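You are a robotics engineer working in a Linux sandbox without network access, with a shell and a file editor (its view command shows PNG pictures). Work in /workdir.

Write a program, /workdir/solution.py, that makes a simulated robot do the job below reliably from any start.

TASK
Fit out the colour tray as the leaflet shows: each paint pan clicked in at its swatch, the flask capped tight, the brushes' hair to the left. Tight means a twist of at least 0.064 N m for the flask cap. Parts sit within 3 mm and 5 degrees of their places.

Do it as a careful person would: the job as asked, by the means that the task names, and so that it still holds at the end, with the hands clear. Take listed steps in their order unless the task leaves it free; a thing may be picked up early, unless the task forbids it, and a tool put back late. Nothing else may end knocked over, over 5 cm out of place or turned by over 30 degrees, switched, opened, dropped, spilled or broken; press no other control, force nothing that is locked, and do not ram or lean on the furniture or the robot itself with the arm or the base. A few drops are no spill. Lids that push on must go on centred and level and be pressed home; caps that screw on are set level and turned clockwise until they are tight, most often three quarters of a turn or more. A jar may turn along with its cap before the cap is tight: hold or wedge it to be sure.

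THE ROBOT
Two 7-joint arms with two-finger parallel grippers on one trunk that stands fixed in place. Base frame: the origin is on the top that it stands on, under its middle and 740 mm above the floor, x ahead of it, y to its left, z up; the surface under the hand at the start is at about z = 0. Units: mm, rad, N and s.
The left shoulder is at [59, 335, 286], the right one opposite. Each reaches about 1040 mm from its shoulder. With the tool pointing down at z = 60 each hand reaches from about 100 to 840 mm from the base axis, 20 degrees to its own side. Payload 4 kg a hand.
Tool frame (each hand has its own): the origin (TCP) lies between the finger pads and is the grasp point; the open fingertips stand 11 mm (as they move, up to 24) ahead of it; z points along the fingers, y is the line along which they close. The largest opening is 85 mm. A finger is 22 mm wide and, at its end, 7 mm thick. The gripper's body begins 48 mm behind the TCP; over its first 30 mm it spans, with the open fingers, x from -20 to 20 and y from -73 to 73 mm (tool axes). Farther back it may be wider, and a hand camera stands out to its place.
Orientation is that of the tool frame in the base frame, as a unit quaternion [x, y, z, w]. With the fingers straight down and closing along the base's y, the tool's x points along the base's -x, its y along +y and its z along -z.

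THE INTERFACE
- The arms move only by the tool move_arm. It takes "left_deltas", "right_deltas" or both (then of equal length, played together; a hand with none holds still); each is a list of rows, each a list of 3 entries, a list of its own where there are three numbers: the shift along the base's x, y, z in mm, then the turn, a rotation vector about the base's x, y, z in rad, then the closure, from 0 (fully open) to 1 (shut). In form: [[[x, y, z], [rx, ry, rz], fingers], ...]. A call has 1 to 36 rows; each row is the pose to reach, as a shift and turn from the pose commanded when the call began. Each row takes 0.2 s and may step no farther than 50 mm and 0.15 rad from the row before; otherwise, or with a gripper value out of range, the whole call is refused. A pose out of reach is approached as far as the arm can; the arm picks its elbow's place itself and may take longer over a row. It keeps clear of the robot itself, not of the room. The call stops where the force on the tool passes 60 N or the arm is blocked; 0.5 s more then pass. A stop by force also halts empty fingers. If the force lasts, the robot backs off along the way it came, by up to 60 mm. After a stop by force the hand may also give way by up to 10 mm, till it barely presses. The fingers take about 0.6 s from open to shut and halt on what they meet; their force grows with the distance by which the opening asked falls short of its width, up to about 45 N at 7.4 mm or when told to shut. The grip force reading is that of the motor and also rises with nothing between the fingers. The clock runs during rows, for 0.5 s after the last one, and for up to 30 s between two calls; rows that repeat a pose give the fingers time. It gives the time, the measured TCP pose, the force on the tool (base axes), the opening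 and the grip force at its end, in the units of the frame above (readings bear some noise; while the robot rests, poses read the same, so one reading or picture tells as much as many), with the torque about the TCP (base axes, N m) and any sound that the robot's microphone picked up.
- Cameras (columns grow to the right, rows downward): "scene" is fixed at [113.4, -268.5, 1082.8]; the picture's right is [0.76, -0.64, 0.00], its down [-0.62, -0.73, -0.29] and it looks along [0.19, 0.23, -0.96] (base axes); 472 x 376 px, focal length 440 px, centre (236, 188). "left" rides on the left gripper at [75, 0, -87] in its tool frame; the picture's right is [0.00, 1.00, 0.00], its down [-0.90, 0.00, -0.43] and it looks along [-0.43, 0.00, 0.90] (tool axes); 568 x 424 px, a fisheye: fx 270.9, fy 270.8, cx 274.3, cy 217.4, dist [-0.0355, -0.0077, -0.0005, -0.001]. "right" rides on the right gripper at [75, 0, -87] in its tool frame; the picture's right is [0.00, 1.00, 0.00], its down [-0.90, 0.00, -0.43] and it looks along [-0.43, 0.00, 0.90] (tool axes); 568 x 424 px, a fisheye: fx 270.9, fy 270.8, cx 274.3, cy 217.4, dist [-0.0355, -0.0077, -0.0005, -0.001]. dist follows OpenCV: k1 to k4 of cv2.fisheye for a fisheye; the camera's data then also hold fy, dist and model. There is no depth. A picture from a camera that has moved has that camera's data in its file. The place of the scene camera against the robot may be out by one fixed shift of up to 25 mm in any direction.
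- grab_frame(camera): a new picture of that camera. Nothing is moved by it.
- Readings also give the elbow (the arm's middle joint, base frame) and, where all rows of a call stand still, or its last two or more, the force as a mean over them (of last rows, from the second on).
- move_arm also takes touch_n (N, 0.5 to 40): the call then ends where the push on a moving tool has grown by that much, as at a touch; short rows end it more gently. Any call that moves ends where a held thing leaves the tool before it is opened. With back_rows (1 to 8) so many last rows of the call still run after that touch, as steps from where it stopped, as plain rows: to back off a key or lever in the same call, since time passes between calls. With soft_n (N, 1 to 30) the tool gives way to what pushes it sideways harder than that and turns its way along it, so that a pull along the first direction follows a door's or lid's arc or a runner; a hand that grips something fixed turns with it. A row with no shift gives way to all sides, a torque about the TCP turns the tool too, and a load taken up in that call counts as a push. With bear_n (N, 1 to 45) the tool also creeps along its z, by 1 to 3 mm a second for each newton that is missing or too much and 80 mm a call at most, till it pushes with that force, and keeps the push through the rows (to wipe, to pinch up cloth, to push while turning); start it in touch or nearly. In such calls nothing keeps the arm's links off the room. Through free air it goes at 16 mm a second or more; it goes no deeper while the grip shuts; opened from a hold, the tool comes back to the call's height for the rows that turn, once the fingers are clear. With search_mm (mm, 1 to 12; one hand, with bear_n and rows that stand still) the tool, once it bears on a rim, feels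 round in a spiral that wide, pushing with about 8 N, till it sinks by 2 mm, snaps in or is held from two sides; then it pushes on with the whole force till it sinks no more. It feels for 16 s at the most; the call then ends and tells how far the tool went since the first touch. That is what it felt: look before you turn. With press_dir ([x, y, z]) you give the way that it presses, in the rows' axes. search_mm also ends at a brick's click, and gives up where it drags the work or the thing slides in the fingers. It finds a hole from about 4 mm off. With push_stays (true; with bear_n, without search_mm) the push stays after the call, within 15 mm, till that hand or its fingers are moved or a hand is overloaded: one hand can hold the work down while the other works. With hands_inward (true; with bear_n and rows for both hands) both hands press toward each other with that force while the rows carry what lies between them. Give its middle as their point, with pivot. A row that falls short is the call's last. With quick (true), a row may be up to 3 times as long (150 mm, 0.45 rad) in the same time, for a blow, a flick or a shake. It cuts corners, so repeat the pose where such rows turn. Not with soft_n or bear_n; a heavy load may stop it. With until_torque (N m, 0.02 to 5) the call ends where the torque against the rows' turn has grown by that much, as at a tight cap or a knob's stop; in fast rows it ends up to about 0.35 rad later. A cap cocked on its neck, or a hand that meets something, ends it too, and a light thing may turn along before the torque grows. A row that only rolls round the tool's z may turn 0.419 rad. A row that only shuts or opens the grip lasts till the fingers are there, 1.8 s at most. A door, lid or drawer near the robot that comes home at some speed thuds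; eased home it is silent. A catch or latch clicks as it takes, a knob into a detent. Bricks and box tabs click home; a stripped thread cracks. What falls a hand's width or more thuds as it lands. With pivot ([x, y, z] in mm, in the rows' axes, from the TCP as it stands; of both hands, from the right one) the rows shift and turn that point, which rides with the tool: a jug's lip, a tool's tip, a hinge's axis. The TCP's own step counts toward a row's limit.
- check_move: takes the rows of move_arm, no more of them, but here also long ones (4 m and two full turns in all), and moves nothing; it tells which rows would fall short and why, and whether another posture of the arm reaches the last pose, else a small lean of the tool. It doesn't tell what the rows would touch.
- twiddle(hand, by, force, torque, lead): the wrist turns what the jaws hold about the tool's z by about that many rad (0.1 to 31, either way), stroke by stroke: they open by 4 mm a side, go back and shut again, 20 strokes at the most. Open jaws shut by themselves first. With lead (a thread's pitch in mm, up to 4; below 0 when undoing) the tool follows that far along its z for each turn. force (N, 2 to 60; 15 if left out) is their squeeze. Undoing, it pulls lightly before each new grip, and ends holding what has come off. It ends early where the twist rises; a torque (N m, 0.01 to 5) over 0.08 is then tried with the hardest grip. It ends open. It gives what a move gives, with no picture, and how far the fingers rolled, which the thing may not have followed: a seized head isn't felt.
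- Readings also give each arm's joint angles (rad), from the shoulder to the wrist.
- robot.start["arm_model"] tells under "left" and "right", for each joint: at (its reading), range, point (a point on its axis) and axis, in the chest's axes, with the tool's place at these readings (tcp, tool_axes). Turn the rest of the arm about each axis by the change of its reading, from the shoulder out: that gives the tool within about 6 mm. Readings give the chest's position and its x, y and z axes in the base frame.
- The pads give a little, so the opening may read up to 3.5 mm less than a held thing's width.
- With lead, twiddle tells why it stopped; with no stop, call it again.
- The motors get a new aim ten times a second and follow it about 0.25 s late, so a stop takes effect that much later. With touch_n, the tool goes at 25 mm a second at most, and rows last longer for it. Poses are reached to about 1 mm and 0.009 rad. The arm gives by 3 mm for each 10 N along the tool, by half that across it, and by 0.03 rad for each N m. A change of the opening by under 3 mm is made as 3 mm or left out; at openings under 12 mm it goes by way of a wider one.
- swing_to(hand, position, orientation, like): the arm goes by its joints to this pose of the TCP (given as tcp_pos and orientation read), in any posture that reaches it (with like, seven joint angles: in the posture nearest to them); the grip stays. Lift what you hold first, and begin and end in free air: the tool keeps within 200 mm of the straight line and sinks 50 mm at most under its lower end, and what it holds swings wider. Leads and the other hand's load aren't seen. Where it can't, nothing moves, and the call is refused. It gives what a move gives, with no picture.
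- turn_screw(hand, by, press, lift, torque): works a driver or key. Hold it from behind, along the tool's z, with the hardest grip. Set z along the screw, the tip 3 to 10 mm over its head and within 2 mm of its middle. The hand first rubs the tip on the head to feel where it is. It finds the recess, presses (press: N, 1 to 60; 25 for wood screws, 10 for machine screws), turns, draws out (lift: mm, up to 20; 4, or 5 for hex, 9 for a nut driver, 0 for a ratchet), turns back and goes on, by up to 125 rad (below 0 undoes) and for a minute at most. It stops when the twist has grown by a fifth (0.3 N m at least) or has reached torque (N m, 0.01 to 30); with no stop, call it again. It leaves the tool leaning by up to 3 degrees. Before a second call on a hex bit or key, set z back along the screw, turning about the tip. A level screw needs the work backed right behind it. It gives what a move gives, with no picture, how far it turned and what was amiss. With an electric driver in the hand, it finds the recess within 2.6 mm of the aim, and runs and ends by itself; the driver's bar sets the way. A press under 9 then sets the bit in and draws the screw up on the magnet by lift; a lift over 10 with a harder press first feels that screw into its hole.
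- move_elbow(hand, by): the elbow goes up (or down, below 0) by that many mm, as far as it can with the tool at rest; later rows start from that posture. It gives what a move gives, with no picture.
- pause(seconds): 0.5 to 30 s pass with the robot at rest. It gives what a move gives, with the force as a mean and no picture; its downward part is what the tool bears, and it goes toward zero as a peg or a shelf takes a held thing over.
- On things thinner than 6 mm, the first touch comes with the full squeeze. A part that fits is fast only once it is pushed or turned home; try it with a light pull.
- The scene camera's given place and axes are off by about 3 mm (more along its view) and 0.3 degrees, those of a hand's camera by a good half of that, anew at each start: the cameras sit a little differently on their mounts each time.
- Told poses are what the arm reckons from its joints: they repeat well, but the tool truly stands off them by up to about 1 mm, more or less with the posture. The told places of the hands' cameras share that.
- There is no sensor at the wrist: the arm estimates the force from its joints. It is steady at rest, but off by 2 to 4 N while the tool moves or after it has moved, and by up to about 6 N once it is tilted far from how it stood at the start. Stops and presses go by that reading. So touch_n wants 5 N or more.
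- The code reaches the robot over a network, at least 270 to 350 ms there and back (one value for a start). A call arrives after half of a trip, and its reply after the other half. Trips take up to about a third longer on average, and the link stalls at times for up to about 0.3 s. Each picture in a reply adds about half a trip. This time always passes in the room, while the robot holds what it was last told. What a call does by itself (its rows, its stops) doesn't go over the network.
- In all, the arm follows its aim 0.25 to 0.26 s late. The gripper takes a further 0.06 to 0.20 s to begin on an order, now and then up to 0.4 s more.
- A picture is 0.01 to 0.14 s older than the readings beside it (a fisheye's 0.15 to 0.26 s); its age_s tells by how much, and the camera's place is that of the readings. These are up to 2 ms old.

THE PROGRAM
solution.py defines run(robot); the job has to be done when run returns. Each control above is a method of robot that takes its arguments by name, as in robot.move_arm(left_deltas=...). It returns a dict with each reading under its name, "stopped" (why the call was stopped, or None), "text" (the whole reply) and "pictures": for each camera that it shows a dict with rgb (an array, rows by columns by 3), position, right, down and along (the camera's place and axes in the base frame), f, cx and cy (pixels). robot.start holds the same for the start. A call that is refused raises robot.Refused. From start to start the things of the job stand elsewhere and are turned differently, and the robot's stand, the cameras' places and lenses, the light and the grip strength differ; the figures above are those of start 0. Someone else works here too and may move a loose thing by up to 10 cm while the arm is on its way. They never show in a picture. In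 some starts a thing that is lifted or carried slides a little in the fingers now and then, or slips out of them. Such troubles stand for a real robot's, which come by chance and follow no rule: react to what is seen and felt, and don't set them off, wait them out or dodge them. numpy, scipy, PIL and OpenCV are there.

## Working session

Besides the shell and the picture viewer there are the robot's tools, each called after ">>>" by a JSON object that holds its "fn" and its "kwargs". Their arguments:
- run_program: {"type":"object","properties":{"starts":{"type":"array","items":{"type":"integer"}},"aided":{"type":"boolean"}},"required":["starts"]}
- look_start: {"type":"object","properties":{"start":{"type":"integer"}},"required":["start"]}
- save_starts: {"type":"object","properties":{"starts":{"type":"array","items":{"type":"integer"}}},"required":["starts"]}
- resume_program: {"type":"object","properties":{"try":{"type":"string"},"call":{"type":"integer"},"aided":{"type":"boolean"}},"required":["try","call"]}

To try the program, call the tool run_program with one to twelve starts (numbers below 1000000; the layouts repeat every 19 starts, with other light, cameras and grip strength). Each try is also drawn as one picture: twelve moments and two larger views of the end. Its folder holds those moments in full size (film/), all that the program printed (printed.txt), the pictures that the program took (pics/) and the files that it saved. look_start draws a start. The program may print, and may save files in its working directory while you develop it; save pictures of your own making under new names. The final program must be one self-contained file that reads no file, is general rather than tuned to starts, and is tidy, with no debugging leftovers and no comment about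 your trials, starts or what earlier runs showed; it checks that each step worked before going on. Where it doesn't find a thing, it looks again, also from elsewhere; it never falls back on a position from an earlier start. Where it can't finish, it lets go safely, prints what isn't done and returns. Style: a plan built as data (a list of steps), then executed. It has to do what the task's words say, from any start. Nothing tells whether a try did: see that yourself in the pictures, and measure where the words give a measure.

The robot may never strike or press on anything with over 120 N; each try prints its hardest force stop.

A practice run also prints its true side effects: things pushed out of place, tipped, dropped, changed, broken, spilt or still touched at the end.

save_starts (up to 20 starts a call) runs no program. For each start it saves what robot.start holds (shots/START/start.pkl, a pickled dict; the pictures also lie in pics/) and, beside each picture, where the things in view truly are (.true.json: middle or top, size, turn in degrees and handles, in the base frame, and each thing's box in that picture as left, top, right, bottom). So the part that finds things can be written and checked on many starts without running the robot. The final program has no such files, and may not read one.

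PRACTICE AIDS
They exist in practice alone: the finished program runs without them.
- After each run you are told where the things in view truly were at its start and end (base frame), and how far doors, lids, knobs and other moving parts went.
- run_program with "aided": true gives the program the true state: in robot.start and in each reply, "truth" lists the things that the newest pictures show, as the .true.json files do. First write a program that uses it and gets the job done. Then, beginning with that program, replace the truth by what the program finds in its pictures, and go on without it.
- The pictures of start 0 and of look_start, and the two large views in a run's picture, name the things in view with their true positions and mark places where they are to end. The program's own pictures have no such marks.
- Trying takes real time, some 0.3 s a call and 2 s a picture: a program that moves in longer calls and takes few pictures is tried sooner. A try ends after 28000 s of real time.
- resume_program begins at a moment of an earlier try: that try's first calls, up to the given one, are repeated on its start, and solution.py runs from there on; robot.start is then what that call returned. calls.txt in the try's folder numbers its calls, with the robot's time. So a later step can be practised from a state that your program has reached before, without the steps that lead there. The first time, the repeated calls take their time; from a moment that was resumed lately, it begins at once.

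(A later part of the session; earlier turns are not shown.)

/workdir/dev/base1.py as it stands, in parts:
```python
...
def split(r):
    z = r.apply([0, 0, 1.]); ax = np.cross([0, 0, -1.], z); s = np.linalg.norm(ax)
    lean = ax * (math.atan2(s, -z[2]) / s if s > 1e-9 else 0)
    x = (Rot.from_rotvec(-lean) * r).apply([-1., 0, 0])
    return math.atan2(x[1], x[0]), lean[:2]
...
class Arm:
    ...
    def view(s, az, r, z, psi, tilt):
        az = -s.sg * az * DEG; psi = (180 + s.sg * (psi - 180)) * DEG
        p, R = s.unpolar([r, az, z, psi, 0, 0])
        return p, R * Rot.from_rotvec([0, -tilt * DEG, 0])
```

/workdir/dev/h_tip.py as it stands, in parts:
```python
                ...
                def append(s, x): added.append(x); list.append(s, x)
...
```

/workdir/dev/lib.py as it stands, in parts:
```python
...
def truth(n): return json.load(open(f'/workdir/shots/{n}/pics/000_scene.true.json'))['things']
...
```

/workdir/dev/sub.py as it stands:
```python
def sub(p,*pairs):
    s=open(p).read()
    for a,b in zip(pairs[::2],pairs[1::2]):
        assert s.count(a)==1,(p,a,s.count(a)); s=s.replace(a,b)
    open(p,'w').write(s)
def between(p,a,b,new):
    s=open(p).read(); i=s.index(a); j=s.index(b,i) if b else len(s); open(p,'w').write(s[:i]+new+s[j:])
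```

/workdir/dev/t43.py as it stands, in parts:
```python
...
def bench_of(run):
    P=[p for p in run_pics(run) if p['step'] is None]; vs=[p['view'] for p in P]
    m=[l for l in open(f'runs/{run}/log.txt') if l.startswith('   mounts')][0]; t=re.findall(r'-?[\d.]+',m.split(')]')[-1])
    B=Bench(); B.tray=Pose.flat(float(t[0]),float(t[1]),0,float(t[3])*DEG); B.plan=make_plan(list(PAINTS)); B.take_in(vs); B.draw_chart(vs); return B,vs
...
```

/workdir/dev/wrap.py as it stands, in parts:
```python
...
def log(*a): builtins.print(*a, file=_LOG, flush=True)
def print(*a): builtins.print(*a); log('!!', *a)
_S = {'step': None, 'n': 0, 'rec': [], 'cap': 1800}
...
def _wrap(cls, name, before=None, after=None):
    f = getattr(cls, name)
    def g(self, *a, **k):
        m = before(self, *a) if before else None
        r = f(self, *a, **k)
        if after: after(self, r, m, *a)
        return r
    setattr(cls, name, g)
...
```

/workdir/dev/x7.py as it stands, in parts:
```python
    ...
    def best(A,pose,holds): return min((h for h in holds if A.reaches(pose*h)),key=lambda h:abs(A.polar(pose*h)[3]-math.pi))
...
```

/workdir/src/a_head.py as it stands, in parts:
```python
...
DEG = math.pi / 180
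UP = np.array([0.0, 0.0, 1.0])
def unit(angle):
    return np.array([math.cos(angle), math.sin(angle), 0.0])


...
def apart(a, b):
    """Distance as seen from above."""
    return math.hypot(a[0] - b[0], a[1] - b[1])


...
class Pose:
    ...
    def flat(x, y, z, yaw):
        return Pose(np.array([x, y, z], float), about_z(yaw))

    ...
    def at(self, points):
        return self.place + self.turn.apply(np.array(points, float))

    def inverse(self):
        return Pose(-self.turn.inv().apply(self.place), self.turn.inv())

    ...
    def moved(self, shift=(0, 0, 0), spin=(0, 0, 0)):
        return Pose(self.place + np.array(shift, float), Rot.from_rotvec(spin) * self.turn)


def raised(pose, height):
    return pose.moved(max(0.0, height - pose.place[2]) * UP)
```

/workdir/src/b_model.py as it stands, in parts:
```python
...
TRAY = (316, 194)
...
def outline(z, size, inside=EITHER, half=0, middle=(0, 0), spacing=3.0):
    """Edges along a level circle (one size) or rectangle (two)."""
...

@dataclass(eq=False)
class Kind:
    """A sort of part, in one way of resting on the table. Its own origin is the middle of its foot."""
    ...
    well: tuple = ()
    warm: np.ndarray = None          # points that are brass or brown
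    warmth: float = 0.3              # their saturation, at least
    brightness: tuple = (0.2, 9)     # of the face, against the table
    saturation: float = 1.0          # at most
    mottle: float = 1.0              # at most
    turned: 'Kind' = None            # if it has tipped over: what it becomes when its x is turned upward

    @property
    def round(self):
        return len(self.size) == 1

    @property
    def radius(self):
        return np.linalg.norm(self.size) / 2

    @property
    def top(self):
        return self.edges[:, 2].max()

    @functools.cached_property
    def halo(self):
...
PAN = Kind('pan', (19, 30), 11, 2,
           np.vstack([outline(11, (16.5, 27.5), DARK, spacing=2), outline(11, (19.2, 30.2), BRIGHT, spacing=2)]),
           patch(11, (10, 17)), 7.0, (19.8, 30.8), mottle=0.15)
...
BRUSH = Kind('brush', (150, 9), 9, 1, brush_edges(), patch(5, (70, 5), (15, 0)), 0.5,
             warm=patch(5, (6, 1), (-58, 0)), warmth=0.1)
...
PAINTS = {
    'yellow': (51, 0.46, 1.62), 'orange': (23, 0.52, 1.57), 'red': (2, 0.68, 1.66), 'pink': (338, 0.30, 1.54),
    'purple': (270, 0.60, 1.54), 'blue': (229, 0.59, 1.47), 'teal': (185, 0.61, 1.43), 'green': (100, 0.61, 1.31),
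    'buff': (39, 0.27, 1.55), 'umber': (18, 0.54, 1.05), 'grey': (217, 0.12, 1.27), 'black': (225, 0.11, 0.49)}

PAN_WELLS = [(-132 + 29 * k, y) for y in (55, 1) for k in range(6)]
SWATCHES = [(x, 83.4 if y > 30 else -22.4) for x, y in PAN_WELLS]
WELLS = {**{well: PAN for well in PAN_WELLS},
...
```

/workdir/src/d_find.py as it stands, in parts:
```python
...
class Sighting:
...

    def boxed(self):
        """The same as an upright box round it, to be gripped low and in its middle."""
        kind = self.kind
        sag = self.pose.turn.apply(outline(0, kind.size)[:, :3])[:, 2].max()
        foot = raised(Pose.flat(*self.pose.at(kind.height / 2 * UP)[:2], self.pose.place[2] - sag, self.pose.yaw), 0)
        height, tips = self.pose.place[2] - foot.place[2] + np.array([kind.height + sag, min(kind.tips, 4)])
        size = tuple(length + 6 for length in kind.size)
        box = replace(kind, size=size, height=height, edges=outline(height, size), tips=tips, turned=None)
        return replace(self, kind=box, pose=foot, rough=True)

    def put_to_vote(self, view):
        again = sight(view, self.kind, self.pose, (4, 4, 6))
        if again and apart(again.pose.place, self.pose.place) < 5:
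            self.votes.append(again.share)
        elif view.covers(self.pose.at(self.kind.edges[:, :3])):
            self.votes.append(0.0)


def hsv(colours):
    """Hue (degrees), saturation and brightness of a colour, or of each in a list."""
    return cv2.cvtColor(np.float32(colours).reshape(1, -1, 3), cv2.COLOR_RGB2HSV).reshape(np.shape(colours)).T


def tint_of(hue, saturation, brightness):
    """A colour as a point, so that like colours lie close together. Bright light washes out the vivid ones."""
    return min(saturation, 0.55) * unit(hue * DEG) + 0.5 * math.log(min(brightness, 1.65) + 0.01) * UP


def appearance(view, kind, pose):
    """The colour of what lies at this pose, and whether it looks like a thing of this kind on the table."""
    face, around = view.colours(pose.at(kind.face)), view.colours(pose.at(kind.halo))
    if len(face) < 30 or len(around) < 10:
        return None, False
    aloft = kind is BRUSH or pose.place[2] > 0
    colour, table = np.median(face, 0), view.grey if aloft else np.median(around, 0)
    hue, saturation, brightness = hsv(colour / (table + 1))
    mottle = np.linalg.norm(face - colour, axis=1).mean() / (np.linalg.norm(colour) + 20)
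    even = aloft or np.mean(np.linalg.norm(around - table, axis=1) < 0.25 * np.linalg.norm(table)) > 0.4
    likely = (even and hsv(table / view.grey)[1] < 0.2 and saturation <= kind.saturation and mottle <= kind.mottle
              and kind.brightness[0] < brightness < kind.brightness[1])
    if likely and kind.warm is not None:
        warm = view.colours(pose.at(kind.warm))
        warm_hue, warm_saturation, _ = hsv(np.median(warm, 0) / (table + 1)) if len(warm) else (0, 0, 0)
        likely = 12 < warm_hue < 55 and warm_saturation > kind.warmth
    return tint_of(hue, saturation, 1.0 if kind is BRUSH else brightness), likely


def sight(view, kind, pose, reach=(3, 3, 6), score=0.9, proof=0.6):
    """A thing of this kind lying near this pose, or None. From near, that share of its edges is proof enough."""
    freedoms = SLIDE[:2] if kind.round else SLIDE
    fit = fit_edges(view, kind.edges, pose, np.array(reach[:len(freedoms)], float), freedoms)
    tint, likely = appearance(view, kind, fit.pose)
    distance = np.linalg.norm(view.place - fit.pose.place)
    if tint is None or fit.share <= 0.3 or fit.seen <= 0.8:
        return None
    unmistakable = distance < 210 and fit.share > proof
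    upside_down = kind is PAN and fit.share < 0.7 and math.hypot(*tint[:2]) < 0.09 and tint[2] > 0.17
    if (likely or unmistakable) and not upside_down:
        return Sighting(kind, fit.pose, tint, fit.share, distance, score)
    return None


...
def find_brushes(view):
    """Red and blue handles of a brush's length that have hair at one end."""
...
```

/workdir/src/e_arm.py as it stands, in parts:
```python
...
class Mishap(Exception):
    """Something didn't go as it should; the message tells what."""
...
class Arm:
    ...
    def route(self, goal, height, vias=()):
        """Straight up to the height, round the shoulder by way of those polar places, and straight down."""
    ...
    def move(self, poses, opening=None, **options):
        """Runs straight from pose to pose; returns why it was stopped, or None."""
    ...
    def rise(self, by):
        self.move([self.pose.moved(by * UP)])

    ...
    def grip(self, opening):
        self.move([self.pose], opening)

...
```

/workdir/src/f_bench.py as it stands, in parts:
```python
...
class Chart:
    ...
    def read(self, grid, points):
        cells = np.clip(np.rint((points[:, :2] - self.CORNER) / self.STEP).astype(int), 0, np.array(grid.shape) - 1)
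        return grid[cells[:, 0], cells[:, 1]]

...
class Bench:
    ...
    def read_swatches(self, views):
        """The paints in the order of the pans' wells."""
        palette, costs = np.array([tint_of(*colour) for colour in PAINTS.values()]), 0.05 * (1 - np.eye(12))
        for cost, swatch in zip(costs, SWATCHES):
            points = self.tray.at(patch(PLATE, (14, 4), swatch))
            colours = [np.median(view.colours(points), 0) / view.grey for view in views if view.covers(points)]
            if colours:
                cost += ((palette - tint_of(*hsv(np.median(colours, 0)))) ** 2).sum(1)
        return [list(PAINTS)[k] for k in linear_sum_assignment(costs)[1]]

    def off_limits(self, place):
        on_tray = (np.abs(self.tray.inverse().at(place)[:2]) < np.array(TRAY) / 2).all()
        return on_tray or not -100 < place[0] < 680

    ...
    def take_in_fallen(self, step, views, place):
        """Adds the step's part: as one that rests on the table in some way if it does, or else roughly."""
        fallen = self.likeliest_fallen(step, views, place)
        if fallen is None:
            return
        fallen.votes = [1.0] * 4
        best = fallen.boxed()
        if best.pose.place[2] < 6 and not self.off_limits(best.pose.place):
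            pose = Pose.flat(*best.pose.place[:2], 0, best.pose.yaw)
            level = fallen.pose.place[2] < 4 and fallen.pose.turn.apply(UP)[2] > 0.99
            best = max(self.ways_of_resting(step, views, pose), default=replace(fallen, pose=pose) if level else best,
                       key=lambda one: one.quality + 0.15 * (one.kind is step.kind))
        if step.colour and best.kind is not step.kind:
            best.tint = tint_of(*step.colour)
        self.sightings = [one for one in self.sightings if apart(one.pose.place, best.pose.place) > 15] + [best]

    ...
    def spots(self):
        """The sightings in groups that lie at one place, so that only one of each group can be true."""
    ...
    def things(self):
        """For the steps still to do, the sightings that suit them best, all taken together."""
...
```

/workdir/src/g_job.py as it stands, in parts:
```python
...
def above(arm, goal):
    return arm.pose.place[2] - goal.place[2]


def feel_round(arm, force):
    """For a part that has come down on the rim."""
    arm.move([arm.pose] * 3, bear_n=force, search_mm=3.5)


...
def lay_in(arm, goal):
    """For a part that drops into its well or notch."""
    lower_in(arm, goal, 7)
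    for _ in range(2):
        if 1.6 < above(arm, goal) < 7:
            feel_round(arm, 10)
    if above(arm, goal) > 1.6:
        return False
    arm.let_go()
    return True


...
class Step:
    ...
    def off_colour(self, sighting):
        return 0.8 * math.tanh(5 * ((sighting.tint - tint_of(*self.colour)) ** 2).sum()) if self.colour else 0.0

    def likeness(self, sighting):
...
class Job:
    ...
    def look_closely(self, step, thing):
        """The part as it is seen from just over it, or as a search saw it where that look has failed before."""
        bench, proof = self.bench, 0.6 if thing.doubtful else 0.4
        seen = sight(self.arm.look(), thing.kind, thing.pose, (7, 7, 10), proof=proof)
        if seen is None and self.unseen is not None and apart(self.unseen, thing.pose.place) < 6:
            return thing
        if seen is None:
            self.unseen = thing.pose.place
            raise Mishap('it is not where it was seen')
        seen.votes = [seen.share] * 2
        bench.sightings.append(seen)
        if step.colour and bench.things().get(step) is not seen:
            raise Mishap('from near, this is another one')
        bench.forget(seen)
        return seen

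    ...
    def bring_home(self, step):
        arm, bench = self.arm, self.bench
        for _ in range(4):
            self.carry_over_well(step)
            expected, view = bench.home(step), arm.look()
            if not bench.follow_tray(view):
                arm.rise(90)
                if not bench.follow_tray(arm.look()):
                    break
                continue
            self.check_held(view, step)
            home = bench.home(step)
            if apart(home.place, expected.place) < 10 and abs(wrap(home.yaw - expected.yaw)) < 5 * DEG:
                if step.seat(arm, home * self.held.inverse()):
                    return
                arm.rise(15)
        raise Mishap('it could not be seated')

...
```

```bash
cd /workdir; cat > /tmp/e2.py <<'E'
exec(open('dev/sub.py').read())
between('src/b_model.py',"    'yellow': (51","\nPAN_WELLS","""    'yellow': (51, 0.51, 1.62), 'orange': (25, 0.54, 1.6), 'red': (2, 0.68, 1.65), 'pink': (336, 0.36, 1.58),
    'purple': (270, 0.60, 1.54), 'blue': (227, 0.59, 1.5), 'teal': (185, 0.61, 1.48), 'green': (100, 0.61, 1.25),
    'buff': (37, 0.31, 1.58), 'umber': (19, 0.55, 0.98), 'grey': (217, 0.13, 1.2), 'black': (220, 0.17, 0.46)}
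""")
sub('src/d_find.py','''    """A colour as a point, so that like colours lie close together. Bright light washes out the vivid ones."""
    return min(saturation, 0.55) * unit(hue * DEG) + 0.5 * math.log(min(brightness, 1.65) + 0.01) * UP
''','''    """A colour as a point, so that like colours lie close together. The very light and dark ones are unsure."""
    chroma = min(saturation, 0.55) * min(1.0, brightness / 0.7)
    return chroma * unit(hue * DEG) + 0.5 * math.log(np.clip(brightness, 0.42, 1.65)) * UP


PALETTE = np.array([tint_of(*colour) for colour in PAINTS.values()])
''',
'''    likely = (even and hsv(table / view.grey)[1] < 0.2 and saturation <= kind.saturation and mottle <= kind.mottle
              and kind.brightness[0] < brightness < kind.brightness[1])
''','''    _, cast, light = hsv(table / view.grey)
    likely = (even and cast < np.interp(light, (0.5, 0.7), (0.42, 0.2)) and saturation <= kind.saturation
              and mottle <= kind.mottle and kind.brightness[0] < brightness < kind.brightness[1])
''',
'''    @property
    def doubtful(self):''','''    @property
    def close(self):
        return 0 < self.distance < CLOSE

    @property
    def doubtful(self):''',
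'''@dataclass(eq=False)
class Sighting:''','''CLOSE = 210.0    # from nearer than this, outlines and colours are sure


@dataclass(eq=False)
class Sighting:''',
"distance < 210 and","distance < CLOSE and")
between('src/d_find.py',"    def boxed(self):","    def put_to_vote",'''    def boxed(self):
        """The same as a box round it. That of a small part, whose tilt is unsure, is upright and gripped low."""
        kind, pose = self.kind, self.pose
        size, height, tips = tuple(length + 6 for length in kind.size), kind.height, kind.tips
        if kind.radius < 40:
            sag = pose.turn.apply(outline(0, kind.size)[:, :3])[:, 2].max()
            pose = raised(Pose.flat(*pose.at(height / 2 * UP)[:2], pose.place[2] - sag, pose.yaw), 0)
            height, tips = self.pose.place[2] - pose.place[2] + np.array([height + sag, min(tips, 4)])
        box = replace(kind, size=size, height=height, edges=outline(height, size), tips=tips, turned=None)
        return replace(self, kind=box, pose=pose, rough=True)

''')
sub('src/f_bench.py','''        palette, costs = np.array([tint_of(*colour) for colour in PAINTS.values()]), 0.05 * (1 - np.eye(12))
''','''        costs = 0.05 * (1 - np.eye(12))
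''',"cost += ((palette - ","cost += ((PALETTE - ",
'''        if best.pose.place[2] < 6 and not self.off_limits(best.pose.place):
''','''        foot = best.pose.at(outline(0, np.subtract(fallen.kind.size, 5))[:, :3])
        if best.pose.place[2] < 6 and not any(map(self.off_limits, foot)):
''')
sub('src/g_job.py','''    for _ in range(2):
        if 1.6 < above(arm, goal) < 7:
            feel_round(arm, 10)
''','''    if 1.6 < above(arm, goal) < 7:
        feel_round(arm, 10)
''',
'''        return 0.8 * math.tanh(5 * ((sighting.tint - tint_of(*self.colour)) ** 2).sum()) if self.colour else 0.0
''','''        if self.colour is None:
            return 0.0
        miss = np.linalg.norm(sighting.tint - tint_of(*self.colour))
        if sighting.kind is PAN and sighting.close and np.linalg.norm(PALETTE - sighting.tint, axis=1).min() < miss - 0.08:
            return 1.0
        return 0.8 * math.tanh(5 * miss ** 2)
''',
'''        seen.votes = [seen.share] * 2
''','''        seen.votes, seen.tint = [seen.share] * 2, thing.tint if thing.kind.turned else seen.tint
''',
'''                if step.seat(arm, home * self.held.inverse()):
                    return
                arm.rise(15)
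''','''                if step.seat(arm, home * self.held.inverse()):
                    return
                break
''')
E
python /tmp/e2.py; (timeout 560 python dev/t19.py 0 1 2 3 4 5 6 7 8 9 > /tmp/a.txt 2>&1 & timeout 560 python dev/t19.py 10 11 12 13 14 15 16 17 18 > /tmp/b.txt 2>&1; wait); cat /tmp/a.txt /tmp/b.txt | sed 's/ via |//g' | cut -c1-420
```

```text
0 10s+19s rows 1050 orange(120,162)r | red pa(510,105)r aw1.9 | pink p(262,130)r | blue p(108,108)r | teal p(238,248)r | eraser(181,-158)l | front (146,-269)r 29°->(340,-280) | front (340,-280)r | flask(258,-341)r 16°->(340,-400) | flask(340,-400)r | flask (191,-343)r 23°->(340,-340) | flask (340,-340)r
1 10s+21s rows 1157 orange(23,255)l 36° aw2.4->(340,320) | orange(340,320)l | pink p(274,269)r aw1.6 | RISK4.1@[413 414  52] rob3:231 tall7 clut-2 skew0 | RISK3.2@[413 414  69] rob3:231 tall7 clut2 skew0 | purple(413,414)l aw4.0 | blue p(136,169)r | buff p(206,188)r | grey p(188,226)r aw2.8 | black (324,241)r | back c(218,-211)l | flask (107,-223)r 29°->(180,-80) | flask (180,-80)r
2 10s+22s rows 1096 RISK17.0@[299 626  52] rob3:241 tall-13 clut-33 skew0 | RISK10.5@[299 626  69] rob3:242 tall1 clut-32 skew0 | orange?(299,626)l aw22.1 | RISK12.3@[429 538  52] rob3:260 tall-18 clut1 skew0 | RISK11.5@[429 538  69] rob3:261 tall-18 clut4 skew0 | purple(429,538)l aw14.7 | blue p(103,165)r aw2.5 | teal p(235,454)l 16°->(320,440) | teal p(320,440)l | buff p(184,341)l 29°->(320,420) | buff p(320,420)l 
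3 9s+19s rows 1191 yellow(294,318)l aw2.8 | orange(198,339)l 23°->(340,340) | orange(340,340)l | pink p(263,224)r | blue p(111,128)r | teal p(183,258)r 16°->(140,100) | teal p(140,100)r | buff p(198,149)r | back c(285,-331)r 8°->(340,-320) | back c(340,-320)r | front (219,-234)l | flask(152,-155)l | flask (151,-243)l 16°->(200,-180) | flask (200,-180)l | red br?(523,20)l | blue b(482,20)l
4 9s+15s rows 889 orange(107,88)l aw3.0 | eraser(125,-210)l 16°->(180,-20) | eraser(180,-20)l | flask (217,-399)r 16°->(320,-420) | flask (320,-420)r
5 9s+31s rows 1295 RISK21.3@[ 34 232 105] rob1:-8 tall248 clut172 skew-1 | orange(-10,280)l 36°->(360,280) | orange(360,280)l | RISK2.7@[ 96 177 110] rob1:2 tall217 clut99 skew0 | RISK2.7@[ 96 177  76] rob1:3 tall204 clut99 skew0 | pink p(96,177)r aw4.9 | blue p(156,178)r | teal p(217,229)r | green (240,286)r aw2.8 | buff p(229,167)r | umber (286,289)r aw2.2 | grey p(166,267)r 16°->(220,200) | grey p(220,200)r | blac
6 8s+18s rows 1076 orange(224,392)l 36°->(360,320) | orange(360,320)l | pink p(293,288)l aw2.5 | blue p(167,134)r | teal p(301,355)l aw3.0 | grey p(144,228)l 23°->(340,300) | grey p(340,300)l | eraser(395,-204)l | mixing(83,-189)r 23°->(340,-320) | mixing(340,-320)r | flask(255,-228)l | RISK2.8@[ 154 -294  110] rob6:2 tall171 clut195 skew-27 | flask (147,-300)l 23°->(280,-180) | flask (280,-180)l | red br?(523,19)l |
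7 8s+17s rows 1166 orange(154,218)l 23°->(320,240) | orange(320,240)l | blue p(137,120)r | teal p(192,120)r | grey p(242,236)r | black (299,99)r | RISK14.5@[ 548 -465   68] rob4:274 tall-18 clut-8 skew0 | RISK16.8@[ 548 -465   76] rob4:274 tall-21 clut-13 skew0 | back c?(548,-465)r aw16.6 | flask (183,-306)r 23°->(340,-300) | flask (340,-300)r
8 9s+22s rows 1159 orange(154,378)l 36°->(360,340) | orange(360,340)l | pink p(258,275)r aw1.6 | teal p(218,345)l 16°->(380,240) | teal p(380,240)l | buff p(194,223)r aw2.2 | grey p(281,328)l 8°->(340,320) | grey p(340,320)l | eraser(500,-98)l | front (223,-310)r 16°->(340,-300) | front (340,-300)r | flask(118,-156)l | flask (105,-230)l 16°->(160,-160) | flask (160,-160)l | red br(517,27)l | blue b(475,29)l
9 9s+14s rows 1236 orange(42,100)r 16° aw2.5->(160,120) | orange(160,120)r | red pa(503,70)r | pink p(321,207)r | blue p(100,36)l 36°->(180,-20) | blue p(180,-20)l | eraser(176,-126)l | mixing(194,-476)r 16°->(340,-460) | mixing(340,-460)r | flask(270,-361)r 8°->(340,-360) | flask(340,-360)r | RISK2.9@[ 223 -288  110] rob6:1 tall267 clut290 skew0 | RISK2.9@[ 223 -288  104] rob6:1 tall267 clut290 skew0 | flask (223,-2
10 11s+30s rows 1261 orange(190,213)r | red pa(504,-12)r | pink p(334,141)r | purple(518,89)r aw1.8 | RISK8.2@[101  24 110] rob2:-2 tall473 clut156 skew5 | blue p(97,13)r 29°->(160,120) | blue p(160,120)r | teal p(239,176)r | green (446,158)r | buff p(195,43)r | mixing(532,-457)r->(400,100) | mixing(400,100)l | front (195,-432)r 16°->(320,-440) | front (320,-440)r | RISK2.6@[  92 -142   92] rob1:3 tall467 clut344 ske
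11 10s+14s rows 1013 orange(103,139)r aw2.0 | red pa(464,122)r | pink p(235,190)r | grey p(150,183)r | black (478,28)r | eraser(196,-178)l | flask(216,-246)l aw2.5 | flask (273,-443)r aw1.6
12 12s+46s rows 1409 orange(0,216)l 23°->(400,300) | orange(400,300)l | pink p(168,124)r | RISK7.0@[154 210 110] rob6:-1 tall154 clut63 skew0 | RISK7.0@[154 210  76] rob6:-1 tall149 clut43 skew0 | teal p(154,210)r aw7.0 | grey p(28,120)l 42°->(240,120) | grey p(240,120)l | mixing(131,-495)r 36°->(280,160) | mixing(280,160)l | front (484,-340)r 8°->(360,120) | front (360,120)l | RISK3.0@[ 43 -65 168] rob1:1 tall481 cl
13 8s+14s rows 1149 orange(102,262)l 36°->(380,280) | orange(380,280)l | pink p(258,303)r aw2.1 | RISK6.0@[ 87 142  52] rob1:-1 tall358 clut274 skew0 | RISK3.9@[ 87 142  76] rob1:0 tall367 clut277 skew0 | blue p(87,142)r aw5.2 | teal p(316,347)l aw1.6 | grey p(234,368)l 36°->(340,340) | grey p(340,340)l | eraser(284,-356)r 8°->(140,100) | eraser(140,100)r | front (377,-359)r aw3.8 | flask(93,-43)r aw12.2 | flask (221
14 10s+11s rows 863 orange(149,226)l 29°->(420,260) | orange(420,260)l | grey p(143,128)r | black (369,124)r | flask(179,-199)l | flask (247,-331)l aw4.6 | red br(515,-84)l aw1.5 | blue b(478,-84)l
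15 8s+22s rows 1027 yellow(248,206)r | orange(86,178)r 16°->(180,180) | orange(180,180)r | red pa(459,131)r | pink p(377,175)r | grey p(85,92)l aw4.7 | front (124,-267)r 29°->(360,-320) | front (360,-320)r | flask (206,-339)r 23°->(340,-340) | flask (340,-340)r
16 9s+16s rows 1057 orange(258,368)l 23°->(440,280) | orange(440,280)l | pink p(257,293)r aw1.9 | blue p(163,194)r | grey p(151,303)l 29°->(340,300) | grey p(340,300)l | eraser(257,-207)l | flask (210,-327)r 23°->(340,-320) | flask (340,-320)r | red br?(523,18)r
17 10s+13s rows 978 orange(210,224)r | red pa(367,175)r | pink p(306,184)r | blue p(114,98)l aw2.2 | teal p(266,248)r aw3.7 | green (436,190)r aw1.7 | buff p(315,139)r | grey p(165,157)r | black (443,140)r | back c(306,-378)r aw4.0 | front (514,-448)r aw5.3 | flask(147,-140)l | RISK8.5@[ 214 -276  110] rob6:-2 tall277 clut119 skew0 | RISK8.5@[ 214 -276  104] rob6:-2 tall281 clut119 skew0 | flask (214,-276)l aw9.8 | r
18 9s+20s rows 1063 orange(187,183)r | red pa(510,50)r | pink p(161,136)r | teal p(196,247)l 16°->(320,240) | teal p(320,240)l | back c(144,-127)l | front (180,-215)l aw2.3 | RISK2.8@[ 191 -334  110] rob6:1 tall243 clut265 skew-21 | flask(188,-342)l 23°->(180,-160) | flask(180,-160)l | flask (216,-429)r 16°->(320,-420) | flask (320,-420)r
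```

```bash
cd /workdir; cat > dev/t51.py <<'E'
exec(open('dev/t43.py').read().split("if __name__")[0])
cv2.setNumThreads(1)
def truth_of(run):
    n=int(run.split('start')[1])%19; return truth(n)
for run in sys.argv[1:]:
    B,vs=bench_of(run); T=truth_of(run); th=B.things(); out=[]
    for s in B.plan:
        t=th.get(s)
        if t is None: out.append(s.name+' MISSING'); continue
        key=s.name.split()[0] if s.colour else s.kind.name
        c=[x for x in T if key in x['name'] and (s.kind.name in x['name'])]
        d=min((apart(x['centre'],t.pose.place) for x in c),default=None)
        if (d is not None and d>6 and s.kind is not BRUSH) or t.doubtful: out.append('%s(%d,%d) d=%s q%.2f/%d%s'%(s.name,*t.pose.place[:2],d and int(d),t.quality,t.support,'?'*int(t.doubtful)))
    junk=[sp[0] for sp in B.spots() if not any(o in th.values() for o in sp)]
    print(run,out,'junk',['%s(%d,%d)%.2f/%d'%(j.kind.name,*j.pose.place[:2],j.quality,j.support) for j in junk if j.quality>.55],flush=True)
E
R=$(ls runs | grep -E "^0(28|29|30|31)_" | sort -t t -k3 | awk -F start '!s[$2]++'); echo $R | wc -w; (timeout 550 python dev/t51.py $(echo $R | cut -d' ' -f1-10) > /tmp/a.txt 2>&1 & timeout 550 python dev/t51.py $(echo $R | cut -d' ' -f11-20) > /tmp/b.txt 2>&1; wait); cat /tmp/a.txt /tmp/b.txt; python - <<'E'
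import json
for t in json.load(open('/workdir/shots/2/pics/000_scene.true.json'))['things']:
    if 'orange' in t['name'] or 'purple' in t['name']: print(t['name'],t['centre'])
E
```

```text
19
030_start2014 [] junk ['pan(650,-179)0.62/1', 'pan(615,58)0.58/1']
029_start2015 [] junk ['pan(610,156)0.59/1', 'pan(460,22)0.55/4']
028_start2016 [] junk ['pan(379,686)0.56/1', 'pan(242,606)0.55/1']
030_start2017 ['red brush MISSING'] junk ['eraser(434,-241)0.69/3']
030_start2018 [] junk ['pan(576,-264)0.76/2', 'pan(677,536)0.61/1', 'pan(678,511)0.55/1']
029_start2019 [] junk ['pan(649,-55)0.60/1', 'pan(662,39)0.56/1']
030_start2020 ['red brush MISSING'] junk []
031_start2021 ['grey pan(242,232) d=None q0.72/2?'] junk ['pan(652,-142)0.56/1']
031_start2022 [] junk ['pan(566,-51)0.68/4']
029_start2023 [] junk ['pan(576,-212)0.59/2']
029_start2024 [] junk ['pan(460,-130)0.66/5', 'pan(615,-192)0.58/1']
031_start2025 [] junk ['pan(576,-211)0.75/3']
028_start2026 ['flask(-26,-106) d=0 q0.76/1?'] junk ['pan(652,59)0.57/1', 'pan(651,-97)0.56/1']
029_start2027 [] junk ['eraser(368,-214)0.61/4', 'pan(242,504)0.61/2']
031_start2028 [] junk ['pan(576,-212)0.60/2', 'pan(585,-144)0.59/1']
029_start2029 [] junk ['pan(615,37)0.62/1', 'pan(241,406)0.57/2', 'pan(461,31)0.56/4']
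031_start2030 [] junk []
031_start2031 ['mixing tile(456,-315) d=1 q0.75/1?'] junk ['pan(576,-209)0.58/2', 'cap(-49,-443)0.57/1', 'pan(613,58)0.57/1', 'pan(649,-180)0.56/1']
031_start2032 [] junk ['pan(578,-217)0.63/2', 'pan(241,405)0.61/2', 'pan(619,30)0.55/1']
orange paint pan [66.0, 448.0, 6.0]
purple paint pan [429.0, 540.0, 6.0]
```

```bash
cd /workdir; python dev/sum.py 030_start2017 030_start2020 | grep -o "^[^|]*\|red brush[^|]*"; grep -m1 "things" runs/030_start2017/log.txt | grep -o "red bru.*"; grep -m1 "things" runs/030_start2020/log.txt | grep -o "red bru.*"; cat > /tmp/t.py <<'E'
exec(open('dev/t43.py').read().split("if __name__")[0])
for run in ('030_start2017','030_start2020'):
    B,vs=bench_of(run)
    for o in B.sightings:
        if o.kind is BRUSH: print(o.pose.place,o.tint,o.quality,o.votes,o.distance)
    for v in vs: print(len(find_brushes(v)),end=' ')
E
timeout 200 python /tmp/t.py
```

```text
030_start2017 ['red bru 524,21 q54/1?', '[]'] survey 55s 
red brush 37s look look look l -0.7 
030_start2020 ['blue br 483,17 q66/1?', "['red brush']"] survey 50s 
red brush 16s l -0.4 
red bru 524,21 q54/1?; blue br 480,19 q79/2 MISSING []
red brush']
[480.05  19.98  11.5 ] [-0.4  -0.38  0.  ] 0.7947916666666667 [np.float64(0.9375), 0.0, np.float64(0.6111111111111112)] 381.1345948801
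[524.55  19.75  11.5 ] [0.54 0.05 0.  ] 0.4588888888888889 [np.float64(0.6296296296296297), 0.0, 0.0, 0.0] 426.77748065205753
0 0 0 1 0 0 0 0 0 2 [523.19  20.17  11.5 ] [0.5  0.02 0.  ] 0.4708333333333333 [0.0, 0.0, np.float64(0.4444444444444444)] 413.94252034061907
[483.26  17.26  11.5 ] [-0.43 -0.35  0.  ] 0.7934027777777778 [np.float64(0.8541666666666666), 0.0, np.float64(0.6851851851851852)] 418.25495731374
0 0 0 1 0 0 0 0 0 2 
```

```bash
cd /workdir; cat dev/h_slip.py; cat dev/build.sh
```

```text
_follow = Arm.follow
def _slip_follow(arm, route, opening=None):
    step = _S['step']
    if step and step.name in _SLIPS and arm.opening < arm.width - 2:
        back = _SLIPS.pop(step.name); goal = route[-1].place
        k = next((k for k, p in enumerate(route) if apart(p.place, goal) < back and k > 2), len(route) - 2)
        k = min(k, len(route) - 2); poses = route[:k + 2][:36]; w = arm.width + 12
        poses = [p for leg in itertools.pairwise([arm.pose, *poses]) for p in line(*leg)][:36]; rows = arm.rows(poses)
        for row in rows[arm.side + '_deltas'][-2:]: row[2] = 1 - w / 85
        arm.reply = arm.robot.move_arm(**rows); arm.opening = w
        log('   dropped'); raise Mishap('test drop')
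    return _follow(arm, route, opening)
Arm.follow = _slip_follow
_SLIPS = {}
_real_run = _run
def _run(robot):
    import os
    n = int(os.getcwd().split('start')[-1])
    _SLIPS.update(_CASES.get(n, {}))
    _real_run(robot)
_CASES = {1033: {'flask': 110, 'back cup': 90}, 1057: {'grey pan': 120, 'flask cap': 150, 'front cup': 200}}
#!/bin/sh
# dev/build.sh [extra files]: solution.py with logging;  dev/build.sh final: without
cd /workdir
if [ "$1" = final ]; then cat src/*.py > solution.py; else cat src/*.py dev/wrap.py "$@" > solution.py; fi
python -c "import ast;ast.parse(open('solution.py').read())"
```

```bash
cd /workdir; cat > dev/h_edge.py <<'E'

_follow = Arm.follow
def _slip_follow(arm, route, opening=None):
    step = _S['step']
    if step and step.name in _SLIPS and arm.opening < arm.width - 2 and _S['job'].bench.off_limits(route[-1].place):
        d = _SLIPS.pop(step.name); tray = _S['job'].bench.tray
        fine = [a.moved(t * (b.place - a.place), t * (b.turn * a.turn.inv()).as_rotvec()) for a, b in itertools.pairwise([arm.pose, *route]) for t in np.linspace(0, 1, 10)]
        k = next(k for k, p in enumerate(fine) if (np.abs(tray.inverse().at(p.place)[:2]) - np.array(TRAY) / 2).max() < d and p.place[2] > arm.pose.place[2] + 20)
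        arm.move(route[:k // 10] + [fine[k]]); arm.grip(arm.width + 12)
        log('   dropped'); raise Mishap('test drop')
    return _follow(arm, route, opening)
Arm.follow = _slip_follow
_wrap(Job, 'survey', lambda s: _S.update(job=s))
_SLIPS = {}
_real_run = _run
def _run(robot):
    import os
    n = int(os.getcwd().split('start')[-1])
    _SLIPS.update(_CASES.get(n, {}))
    _real_run(robot)
_CASES = {2027: {'mixing tile': 12, 'red brush': 5, 'pink pan': 3}, 2021: {'mixing tile': -20, 'blue brush': 25, 'back cup': 8},
          2025: {'mixing tile': 25, 'eraser': 4, 'flask': 5}, 2028: {'red brush': -25, 'flask cap': -15, 'black pan': -40}}
E
dev/build.sh dev/h_edge.py
```

```text
(no output)
```

>>> {"fn": "run_program", "kwargs": {"starts": [2027,2021,2025,2028]}}

```text
start 2027: the program ran to its end; ended at 1620 s after 979 calls; force stops 0; side effects: none; picture: runs/032_start2027/film.png
truly, at the start (base frame, mm): colour tray middle [320.0, 11.0, 17.0], turned -85.0 degrees; square water flask middle [94.0, -42.0, 26.0], turned -114.0 degrees; brass dipper cup middle [379.0, -359.0, 14.0], turned 116.0 degrees; brass dipper cup middle [391.0, -291.0, 14.0], turned -49.0 degrees; putty eraser middle [285.0, -356.0, 8.0], turned -78.0 degrees; china mixing tile middle [407.0, -209.0, 8.0], turned 178.0 degrees; red pocket brush middle [505.0, 20.0, 16.0], turned -83.0 degrees; blue pocket brush middle [468.0, 16.0, 16.0], turned -83.0 degrees; yellow paint pan middle [370.0, 282.0, 6.0], turned -79.0 degrees; orange paint pan middle [102.0, 264.0, 6.0], turned -79.0 degrees; red paint pan middle [450.0, 238.0, 6.0], turned -107.0 degrees; pink paint pan middle [258.0, 303.0, 6.0], turned -98.0 degrees; purple paint pan middle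 [559.0, 285.0, 6.0], turned -34.0 degrees; blue paint pan middle [87.0, 143.0, 6.0], turned 157.0 degrees; teal paint pan middle [316.0, 348.0, 6.0], turned -172.0 degrees; green paint pan middle [462.0, 307.0, 6.0], turned -126.0 degrees
truly, at the end (base frame, mm): colour tray middle [314.0, 13.0, 17.0], turned -85.0 degrees; square water flask middle [379.0, -43.0, 40.0], turned -87.0 degrees; brass dipper cup middle [384.0, -103.0, 28.0], turned 143.0 degrees; brass dipper cup middle [326.0, -108.0, 28.0], turned -22.0 degrees; putty eraser middle [321.0, -49.0, 22.0], turned -85.0 degrees; china mixing tile middle [263.0, -87.0, 22.0], turned -85.0 degrees; red pocket brush middle [430.0, 24.0, 5.0], turned -73.0 degrees; blue pocket brush middle [230.0, 59.0, 29.0], turned -85.0 degrees; yellow paint pan middle [356.0, 149.0, 20.0], turned -85.0 degrees; orange paint pan middle [359.0, 120.0, 20.0], turned -84.0 degrees; red paint pan middle [362.0, 92.0, 20.0], turned -85.0 degrees; pink paint pan middle [364.0, 63.0, 20.0], turned 95.0 degrees; purple paint pan middle [367.0, 34.0, 20.0], turned -85.0 degrees; blue paint pan middle [370.0, 5.0, 20.0], turned 96.0 degrees; teal paint pan middle [303.0, 144.0, 20.0], turned 95.0 degrees; green paint pan middle [305.0, 116.0, 20.0], turned -85.0 degrees
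pink pan: test drop
mixing tile: test drop
mixing tile: it is not where it was seen
red brush: test drop
red brush: the fingers met something on the way down
red brush: the fingers met something on the way down
red brush: the fingers met something on the way down
red brush: the fingers met something on the way down
red brush: no hand can take it
red brush: the fingers met something on the way down
red brush: no hand can take it
red brush: the fingers met something on the way down
red brush: the fingers met something on the way down
red brush: no hand can take it
red brush: the fingers met something on the way down
red brush: the fingers met something on the way down
red brush: no hand can take it
red brush: the fingers met something on the way down
red brush: the fingers met something on the way down
red brush: the fingers met something on the way down
red brush: the fingers met something on the way down
red brush: the fingers met something on the way down
red brush: the fingers met something on the way down
red brush: the fingers did not close on it
red brush: the fingers met something on the way down
red brush: the fingers met something on the way down
red brush: the fingers met something on the way down
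Not done: red brush (the fingers met something on the way down)

start 2021: the program ran to its end; ended at 1573 s after 938 calls; force stops 0; side effects: none; picture: runs/032_start2021/film.png
truly, at the start (base frame, mm): colour tray middle [241.0, -28.0, 17.0], turned 180.0 degrees; square water flask middle [303.0, -232.0, 26.0], turned 5.0 degrees; brass dipper cup middle [389.0, -264.0, 14.0], turned -175.0 degrees; brass dipper cup middle [548.0, -466.0, 14.0], turned 74.0 degrees; putty eraser middle [467.0, -135.0, 8.0], turned 45.0 degrees; china mixing tile middle [320.0, -445.0, 8.0], turned 66.0 degrees; red pocket brush middle [514.0, -11.0, 16.0], turned -84.0 degrees; blue pocket brush middle [477.0, -15.0, 16.0], turned -84.0 degrees; yellow paint pan middle [397.0, 205.0, 6.0], turned -125.0 degrees; orange paint pan middle [152.0, 218.0, 6.0], turned 69.0 degrees; red paint pan middle [497.0, 113.0, 6.0], turned -67.0 degrees; pink paint pan middle [246.0, 127.0, 6.0], turned -55.0 degrees; purple paint pan middle [494.0, 248.0, 6.0], turned -10.0 degrees; blue paint pan middle [136.0, 120.0, 6.0], turned 1.0 degrees; teal paint pan middle [191.0, 120.0, 6.0], turned -110.0 degrees; green paint pan middle [467.0, 192.0, 6.0], turned 38.0 degrees
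truly, at the end (base frame, mm): colour tray middle [237.0, -28.0, 17.0], turned 180.0 degrees; square water flask middle [175.0, -88.0, 40.0], turned 88.0 degrees; brass dipper cup middle [115.0, -87.0, 28.0], turned -70.0 degrees; brass dipper cup middle [115.0, -31.0, 28.0], turned 164.0 degrees; putty eraser middle [175.0, -30.0, 22.0], turned 0.0 degrees; china mixing tile middle [144.0, 31.0, 22.0], turned 0.0 degrees; red pocket brush middle [291.0, 22.0, 29.0], turned 180.0 degrees; blue pocket brush middle [440.0, 8.0, 5.0], turned -97.0 degrees; yellow paint pan middle [369.0, -84.0, 20.0], turned 179.0 degrees; orange paint pan middle [340.0, -84.0, 20.0], turned 0.0 degrees; red paint pan middle [311.0, -84.0, 20.0], turned 180.0 degrees; pink paint pan middle [282.0, -83.0, 20.0], turned 179.0 degrees; purple paint pan middle [253.0, -83.0, 20.0], turned 180.0 degrees; blue paint pan middle [224.0, -83.0, 20.0], turned 0.0 degrees; teal paint pan middle [369.0, -30.0, 20.0], turned 0.0 degrees; green paint pan middle [340.0, -30.0, 20.0], turned 0.0 degrees
mixing tile: test drop
back cup: test drop
blue brush: test drop
blue brush: the fingers met something on the way down
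blue brush: the fingers met something on the way down
blue brush: it is not where it was seen
blue brush: the fingers did not close on it
blue brush: the fingers met something on the way down
blue brush: the fingers met something on the way down
blue brush: the fingers did not close on it
blue brush: the fingers met something on the way down
blue brush: the fingers did not close on it
blue brush: the fingers did not close on it
blue brush: the fingers met something on the way down
blue brush: the fingers met something on the way down
blue brush: the fingers met something on the way down
blue brush: the fingers met something on the way down
blue brush: the fingers met something on the way down
blue brush: the fingers met something on the way down
blue brush: the fingers met something on the way down
blue brush: the fingers did not close on it
blue brush: the fingers did not close on it
blue brush: the fingers did not close on it
blue brush: the fingers met something on the way down
blue brush: the fingers met something on the way down
blue brush: the fingers did not close on it
Not done: blue brush (the fingers did not close on it)

start 2025: the program ran to its end; ended at 1806 s after 1058 calls; force stops 0; side effects: none; picture: runs/032_start2025/film.png
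truly, at the start (base frame, mm): colour tray middle [259.0, -21.0, 17.0], turned 1.0 degrees; square water flask middle [217.0, -248.0, 26.0], turned 13.0 degrees; brass dipper cup middle [351.0, -174.0, 14.0], turned -58.0 degrees; brass dipper cup middle [392.0, -260.0, 14.0], turned 126.0 degrees; putty eraser middle [196.0, -179.0, 8.0], turned 52.0 degrees; china mixing tile middle [546.0, -371.0, 8.0], turned 48.0 degrees; red pocket brush middle [499.0, -80.0, 16.0], turned -83.0 degrees; blue pocket brush middle [462.0, -84.0, 16.0], turned -83.0 degrees; yellow paint pan middle [374.0, 167.0, 6.0], turned -103.0 degrees; orange paint pan middle [104.0, 140.0, 6.0], turned 15.0 degrees; red paint pan middle [466.0, 123.0, 6.0], turned -59.0 degrees; pink paint pan middle [236.0, 191.0, 6.0], turned -137.0 degrees; purple paint pan middle [570.0, 188.0, 6.0], turned -8.0 degrees; blue paint pan middle [229.0, 122.0, 6.0], turned 154.0 degrees; teal paint pan middle [287.0, 206.0, 6.0], turned -117.0 degrees; green paint pan middle [485.0, 207.0, 6.0], turned -102.0 degrees
truly, at the end (base frame, mm): colour tray middle [254.0, -16.0, 17.0], turned 0.0 degrees; square water flask middle [407.0, 164.0, 26.0], turned -60.0 degrees; brass dipper cup middle [376.0, -15.0, 28.0], turned -63.0 degrees; brass dipper cup middle [376.0, 43.0, 28.0], turned 171.0 degrees; putty eraser middle [315.0, -15.0, 22.0], turned 179.0 degrees; china mixing tile middle [347.0, -77.0, 22.0], turned 0.0 degrees; red pocket brush middle [499.0, -80.0, 16.0], turned -83.0 degrees; blue pocket brush middle [462.0, -84.0, 16.0], turned -83.0 degrees; yellow paint pan middle [123.0, 40.0, 21.0], turned 180.0 degrees; orange paint pan middle [151.0, 40.0, 20.0], turned 0.0 degrees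; red paint pan middle [180.0, 39.0, 20.0], turned 0.0 degrees; pink paint pan middle [209.0, 39.0, 20.0], turned 179.0 degrees; purple paint pan middle [238.0, 39.0, 20.0], turned 0.0 degrees; blue paint pan middle [267.0, 39.0, 20.0], turned 179.0 degrees; teal paint pan middle [122.0, -14.0, 20.0], turned 179.0 degrees; green paint pan middle [151.0, -14.0, 20.0], turned 0.0 degrees
yellow pan: it could not be seated
green pan: it slipped out of the fingers
buff pan: it slipped out of the fingers
buff pan: it slipped out of the fingers
grey pan: it slipped out of the fingers
grey pan: the fingers met something on the way down
grey pan: the fingers met something on the way down
grey pan: the fingers met something on the way down
grey pan: the fingers met something on the way down
grey pan: the fingers met something on the way down
grey pan: the fingers met something on the way down
grey pan: the fingers met something on the way down
grey pan: the fingers met something on the way down
grey pan: the fingers met something on the way down
grey pan: the fingers met something on the way down
grey pan: the fingers met something on the way down
eraser: test drop
mixing tile: test drop
mixing tile: it could not be seated
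flask: test drop
time cap

start 2028: the program ran to its end; ended at 1801 s after 1118 calls; force stops 0; side effects: ct tray is still touched; picture: runs/032_start2028/film.png
truly, at the start (base frame, mm): colour tray middle [347.0, -72.0, 17.0], turned -90.0 degrees; square water flask middle [179.0, -199.0, 26.0], turned 122.0 degrees; brass dipper cup middle [344.0, -349.0, 14.0], turned 45.0 degrees; brass dipper cup middle [424.0, -287.0, 14.0], turned -111.0 degrees; putty eraser middle [491.0, -223.0, 8.0], turned -85.0 degrees; china mixing tile middle [441.0, -450.0, 8.0], turned -91.0 degrees; red pocket brush middle [515.0, -85.0, 16.0], turned -91.0 degrees; blue pocket brush middle [478.0, -84.0, 16.0], turned -91.0 degrees; yellow paint pan middle [402.0, 170.0, 6.0], turned -90.0 degrees; orange paint pan middle [151.0, 225.0, 6.0], turned -2.0 degrees; red paint pan middle [510.0, 86.0, 6.0], turned -116.0 degrees; pink paint pan middle [342.0, 166.0, 6.0], turned -89.0 degrees; purple paint pan middle [546.0, 305.0, 6.0], turned 84.0 degrees; blue paint pan middle [160.0, 54.0, 6.0], turned -92.0 degrees; teal paint pan middle [281.0, 164.0, 6.0], turned 71.0 degrees; green paint pan middle [460.0, 178.0, 6.0], turned 163.0 degrees
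truly, at the end (base frame, mm): colour tray middle [346.0, -72.0, 17.0], turned -90.0 degrees; square water flask middle [406.0, -133.0, 40.0], turned 178.0 degrees; brass dipper cup middle [348.0, -193.0, 28.0], turned -165.0 degrees; brass dipper cup middle [406.0, -193.0, 28.0], turned -111.0 degrees; putty eraser middle [348.0, -133.0, 22.0], turned -90.0 degrees; china mixing tile middle [287.0, -166.0, 21.0], turned -90.0 degrees; red pocket brush middle [454.0, -38.0, 5.0], turned -94.0 degrees; blue pocket brush middle [267.0, -19.0, 29.0], turned -90.0 degrees; yellow paint pan middle [400.0, 61.0, 20.0], turned -90.0 degrees; orange paint pan middle [400.0, 32.0, 20.0], turned 90.0 degrees; red paint pan middle [400.0, 3.0, 20.0], turned -90.0 degrees; pink paint pan middle [401.0, -26.0, 20.0], turned -90.0 degrees; purple paint pan middle [401.0, -55.0, 20.0], turned 90.0 degrees; blue paint pan middle [401.0, -84.0, 20.0], turned -90.0 degrees; teal paint pan middle [346.0, 60.0, 20.0], turned 90.0 degrees; green paint pan middle [346.0, 31.0, 20.0], turned 91.0 degrees
black pan: the fingers did not close on it
black pan: test drop
back cup: it slipped out of the fingers
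front cup: it could not be seated
flask cap: test drop
red brush: test drop
red brush: the fingers met something on the way down
red brush: the fingers met something on the way down
red brush: the fingers met something on the way down
red brush: the fingers met something on the way down
red brush: no hand can take it
red brush: it is not where it was seen
red brush: the fingers met something on the way down
red brush: no hand can take it
red brush: the fingers met something on the way down
red brush: no hand can take it
red brush: the fingers met something on the way down
red brush: the fingers met something on the way down
red brush: the fingers met something on the way down
red brush: the fingers met something on the way down
red brush: the fingers met something on the way down
red brush: the fingers met something on the way down
red brush: the fingers met something on the way down
red brush: the fingers met something on the way down
red brush: the fingers met something on the way down
red brush: the fingers met something on the way down
red brush: from near, this is another one
red brush: the fingers met something on the way down
time cap
```

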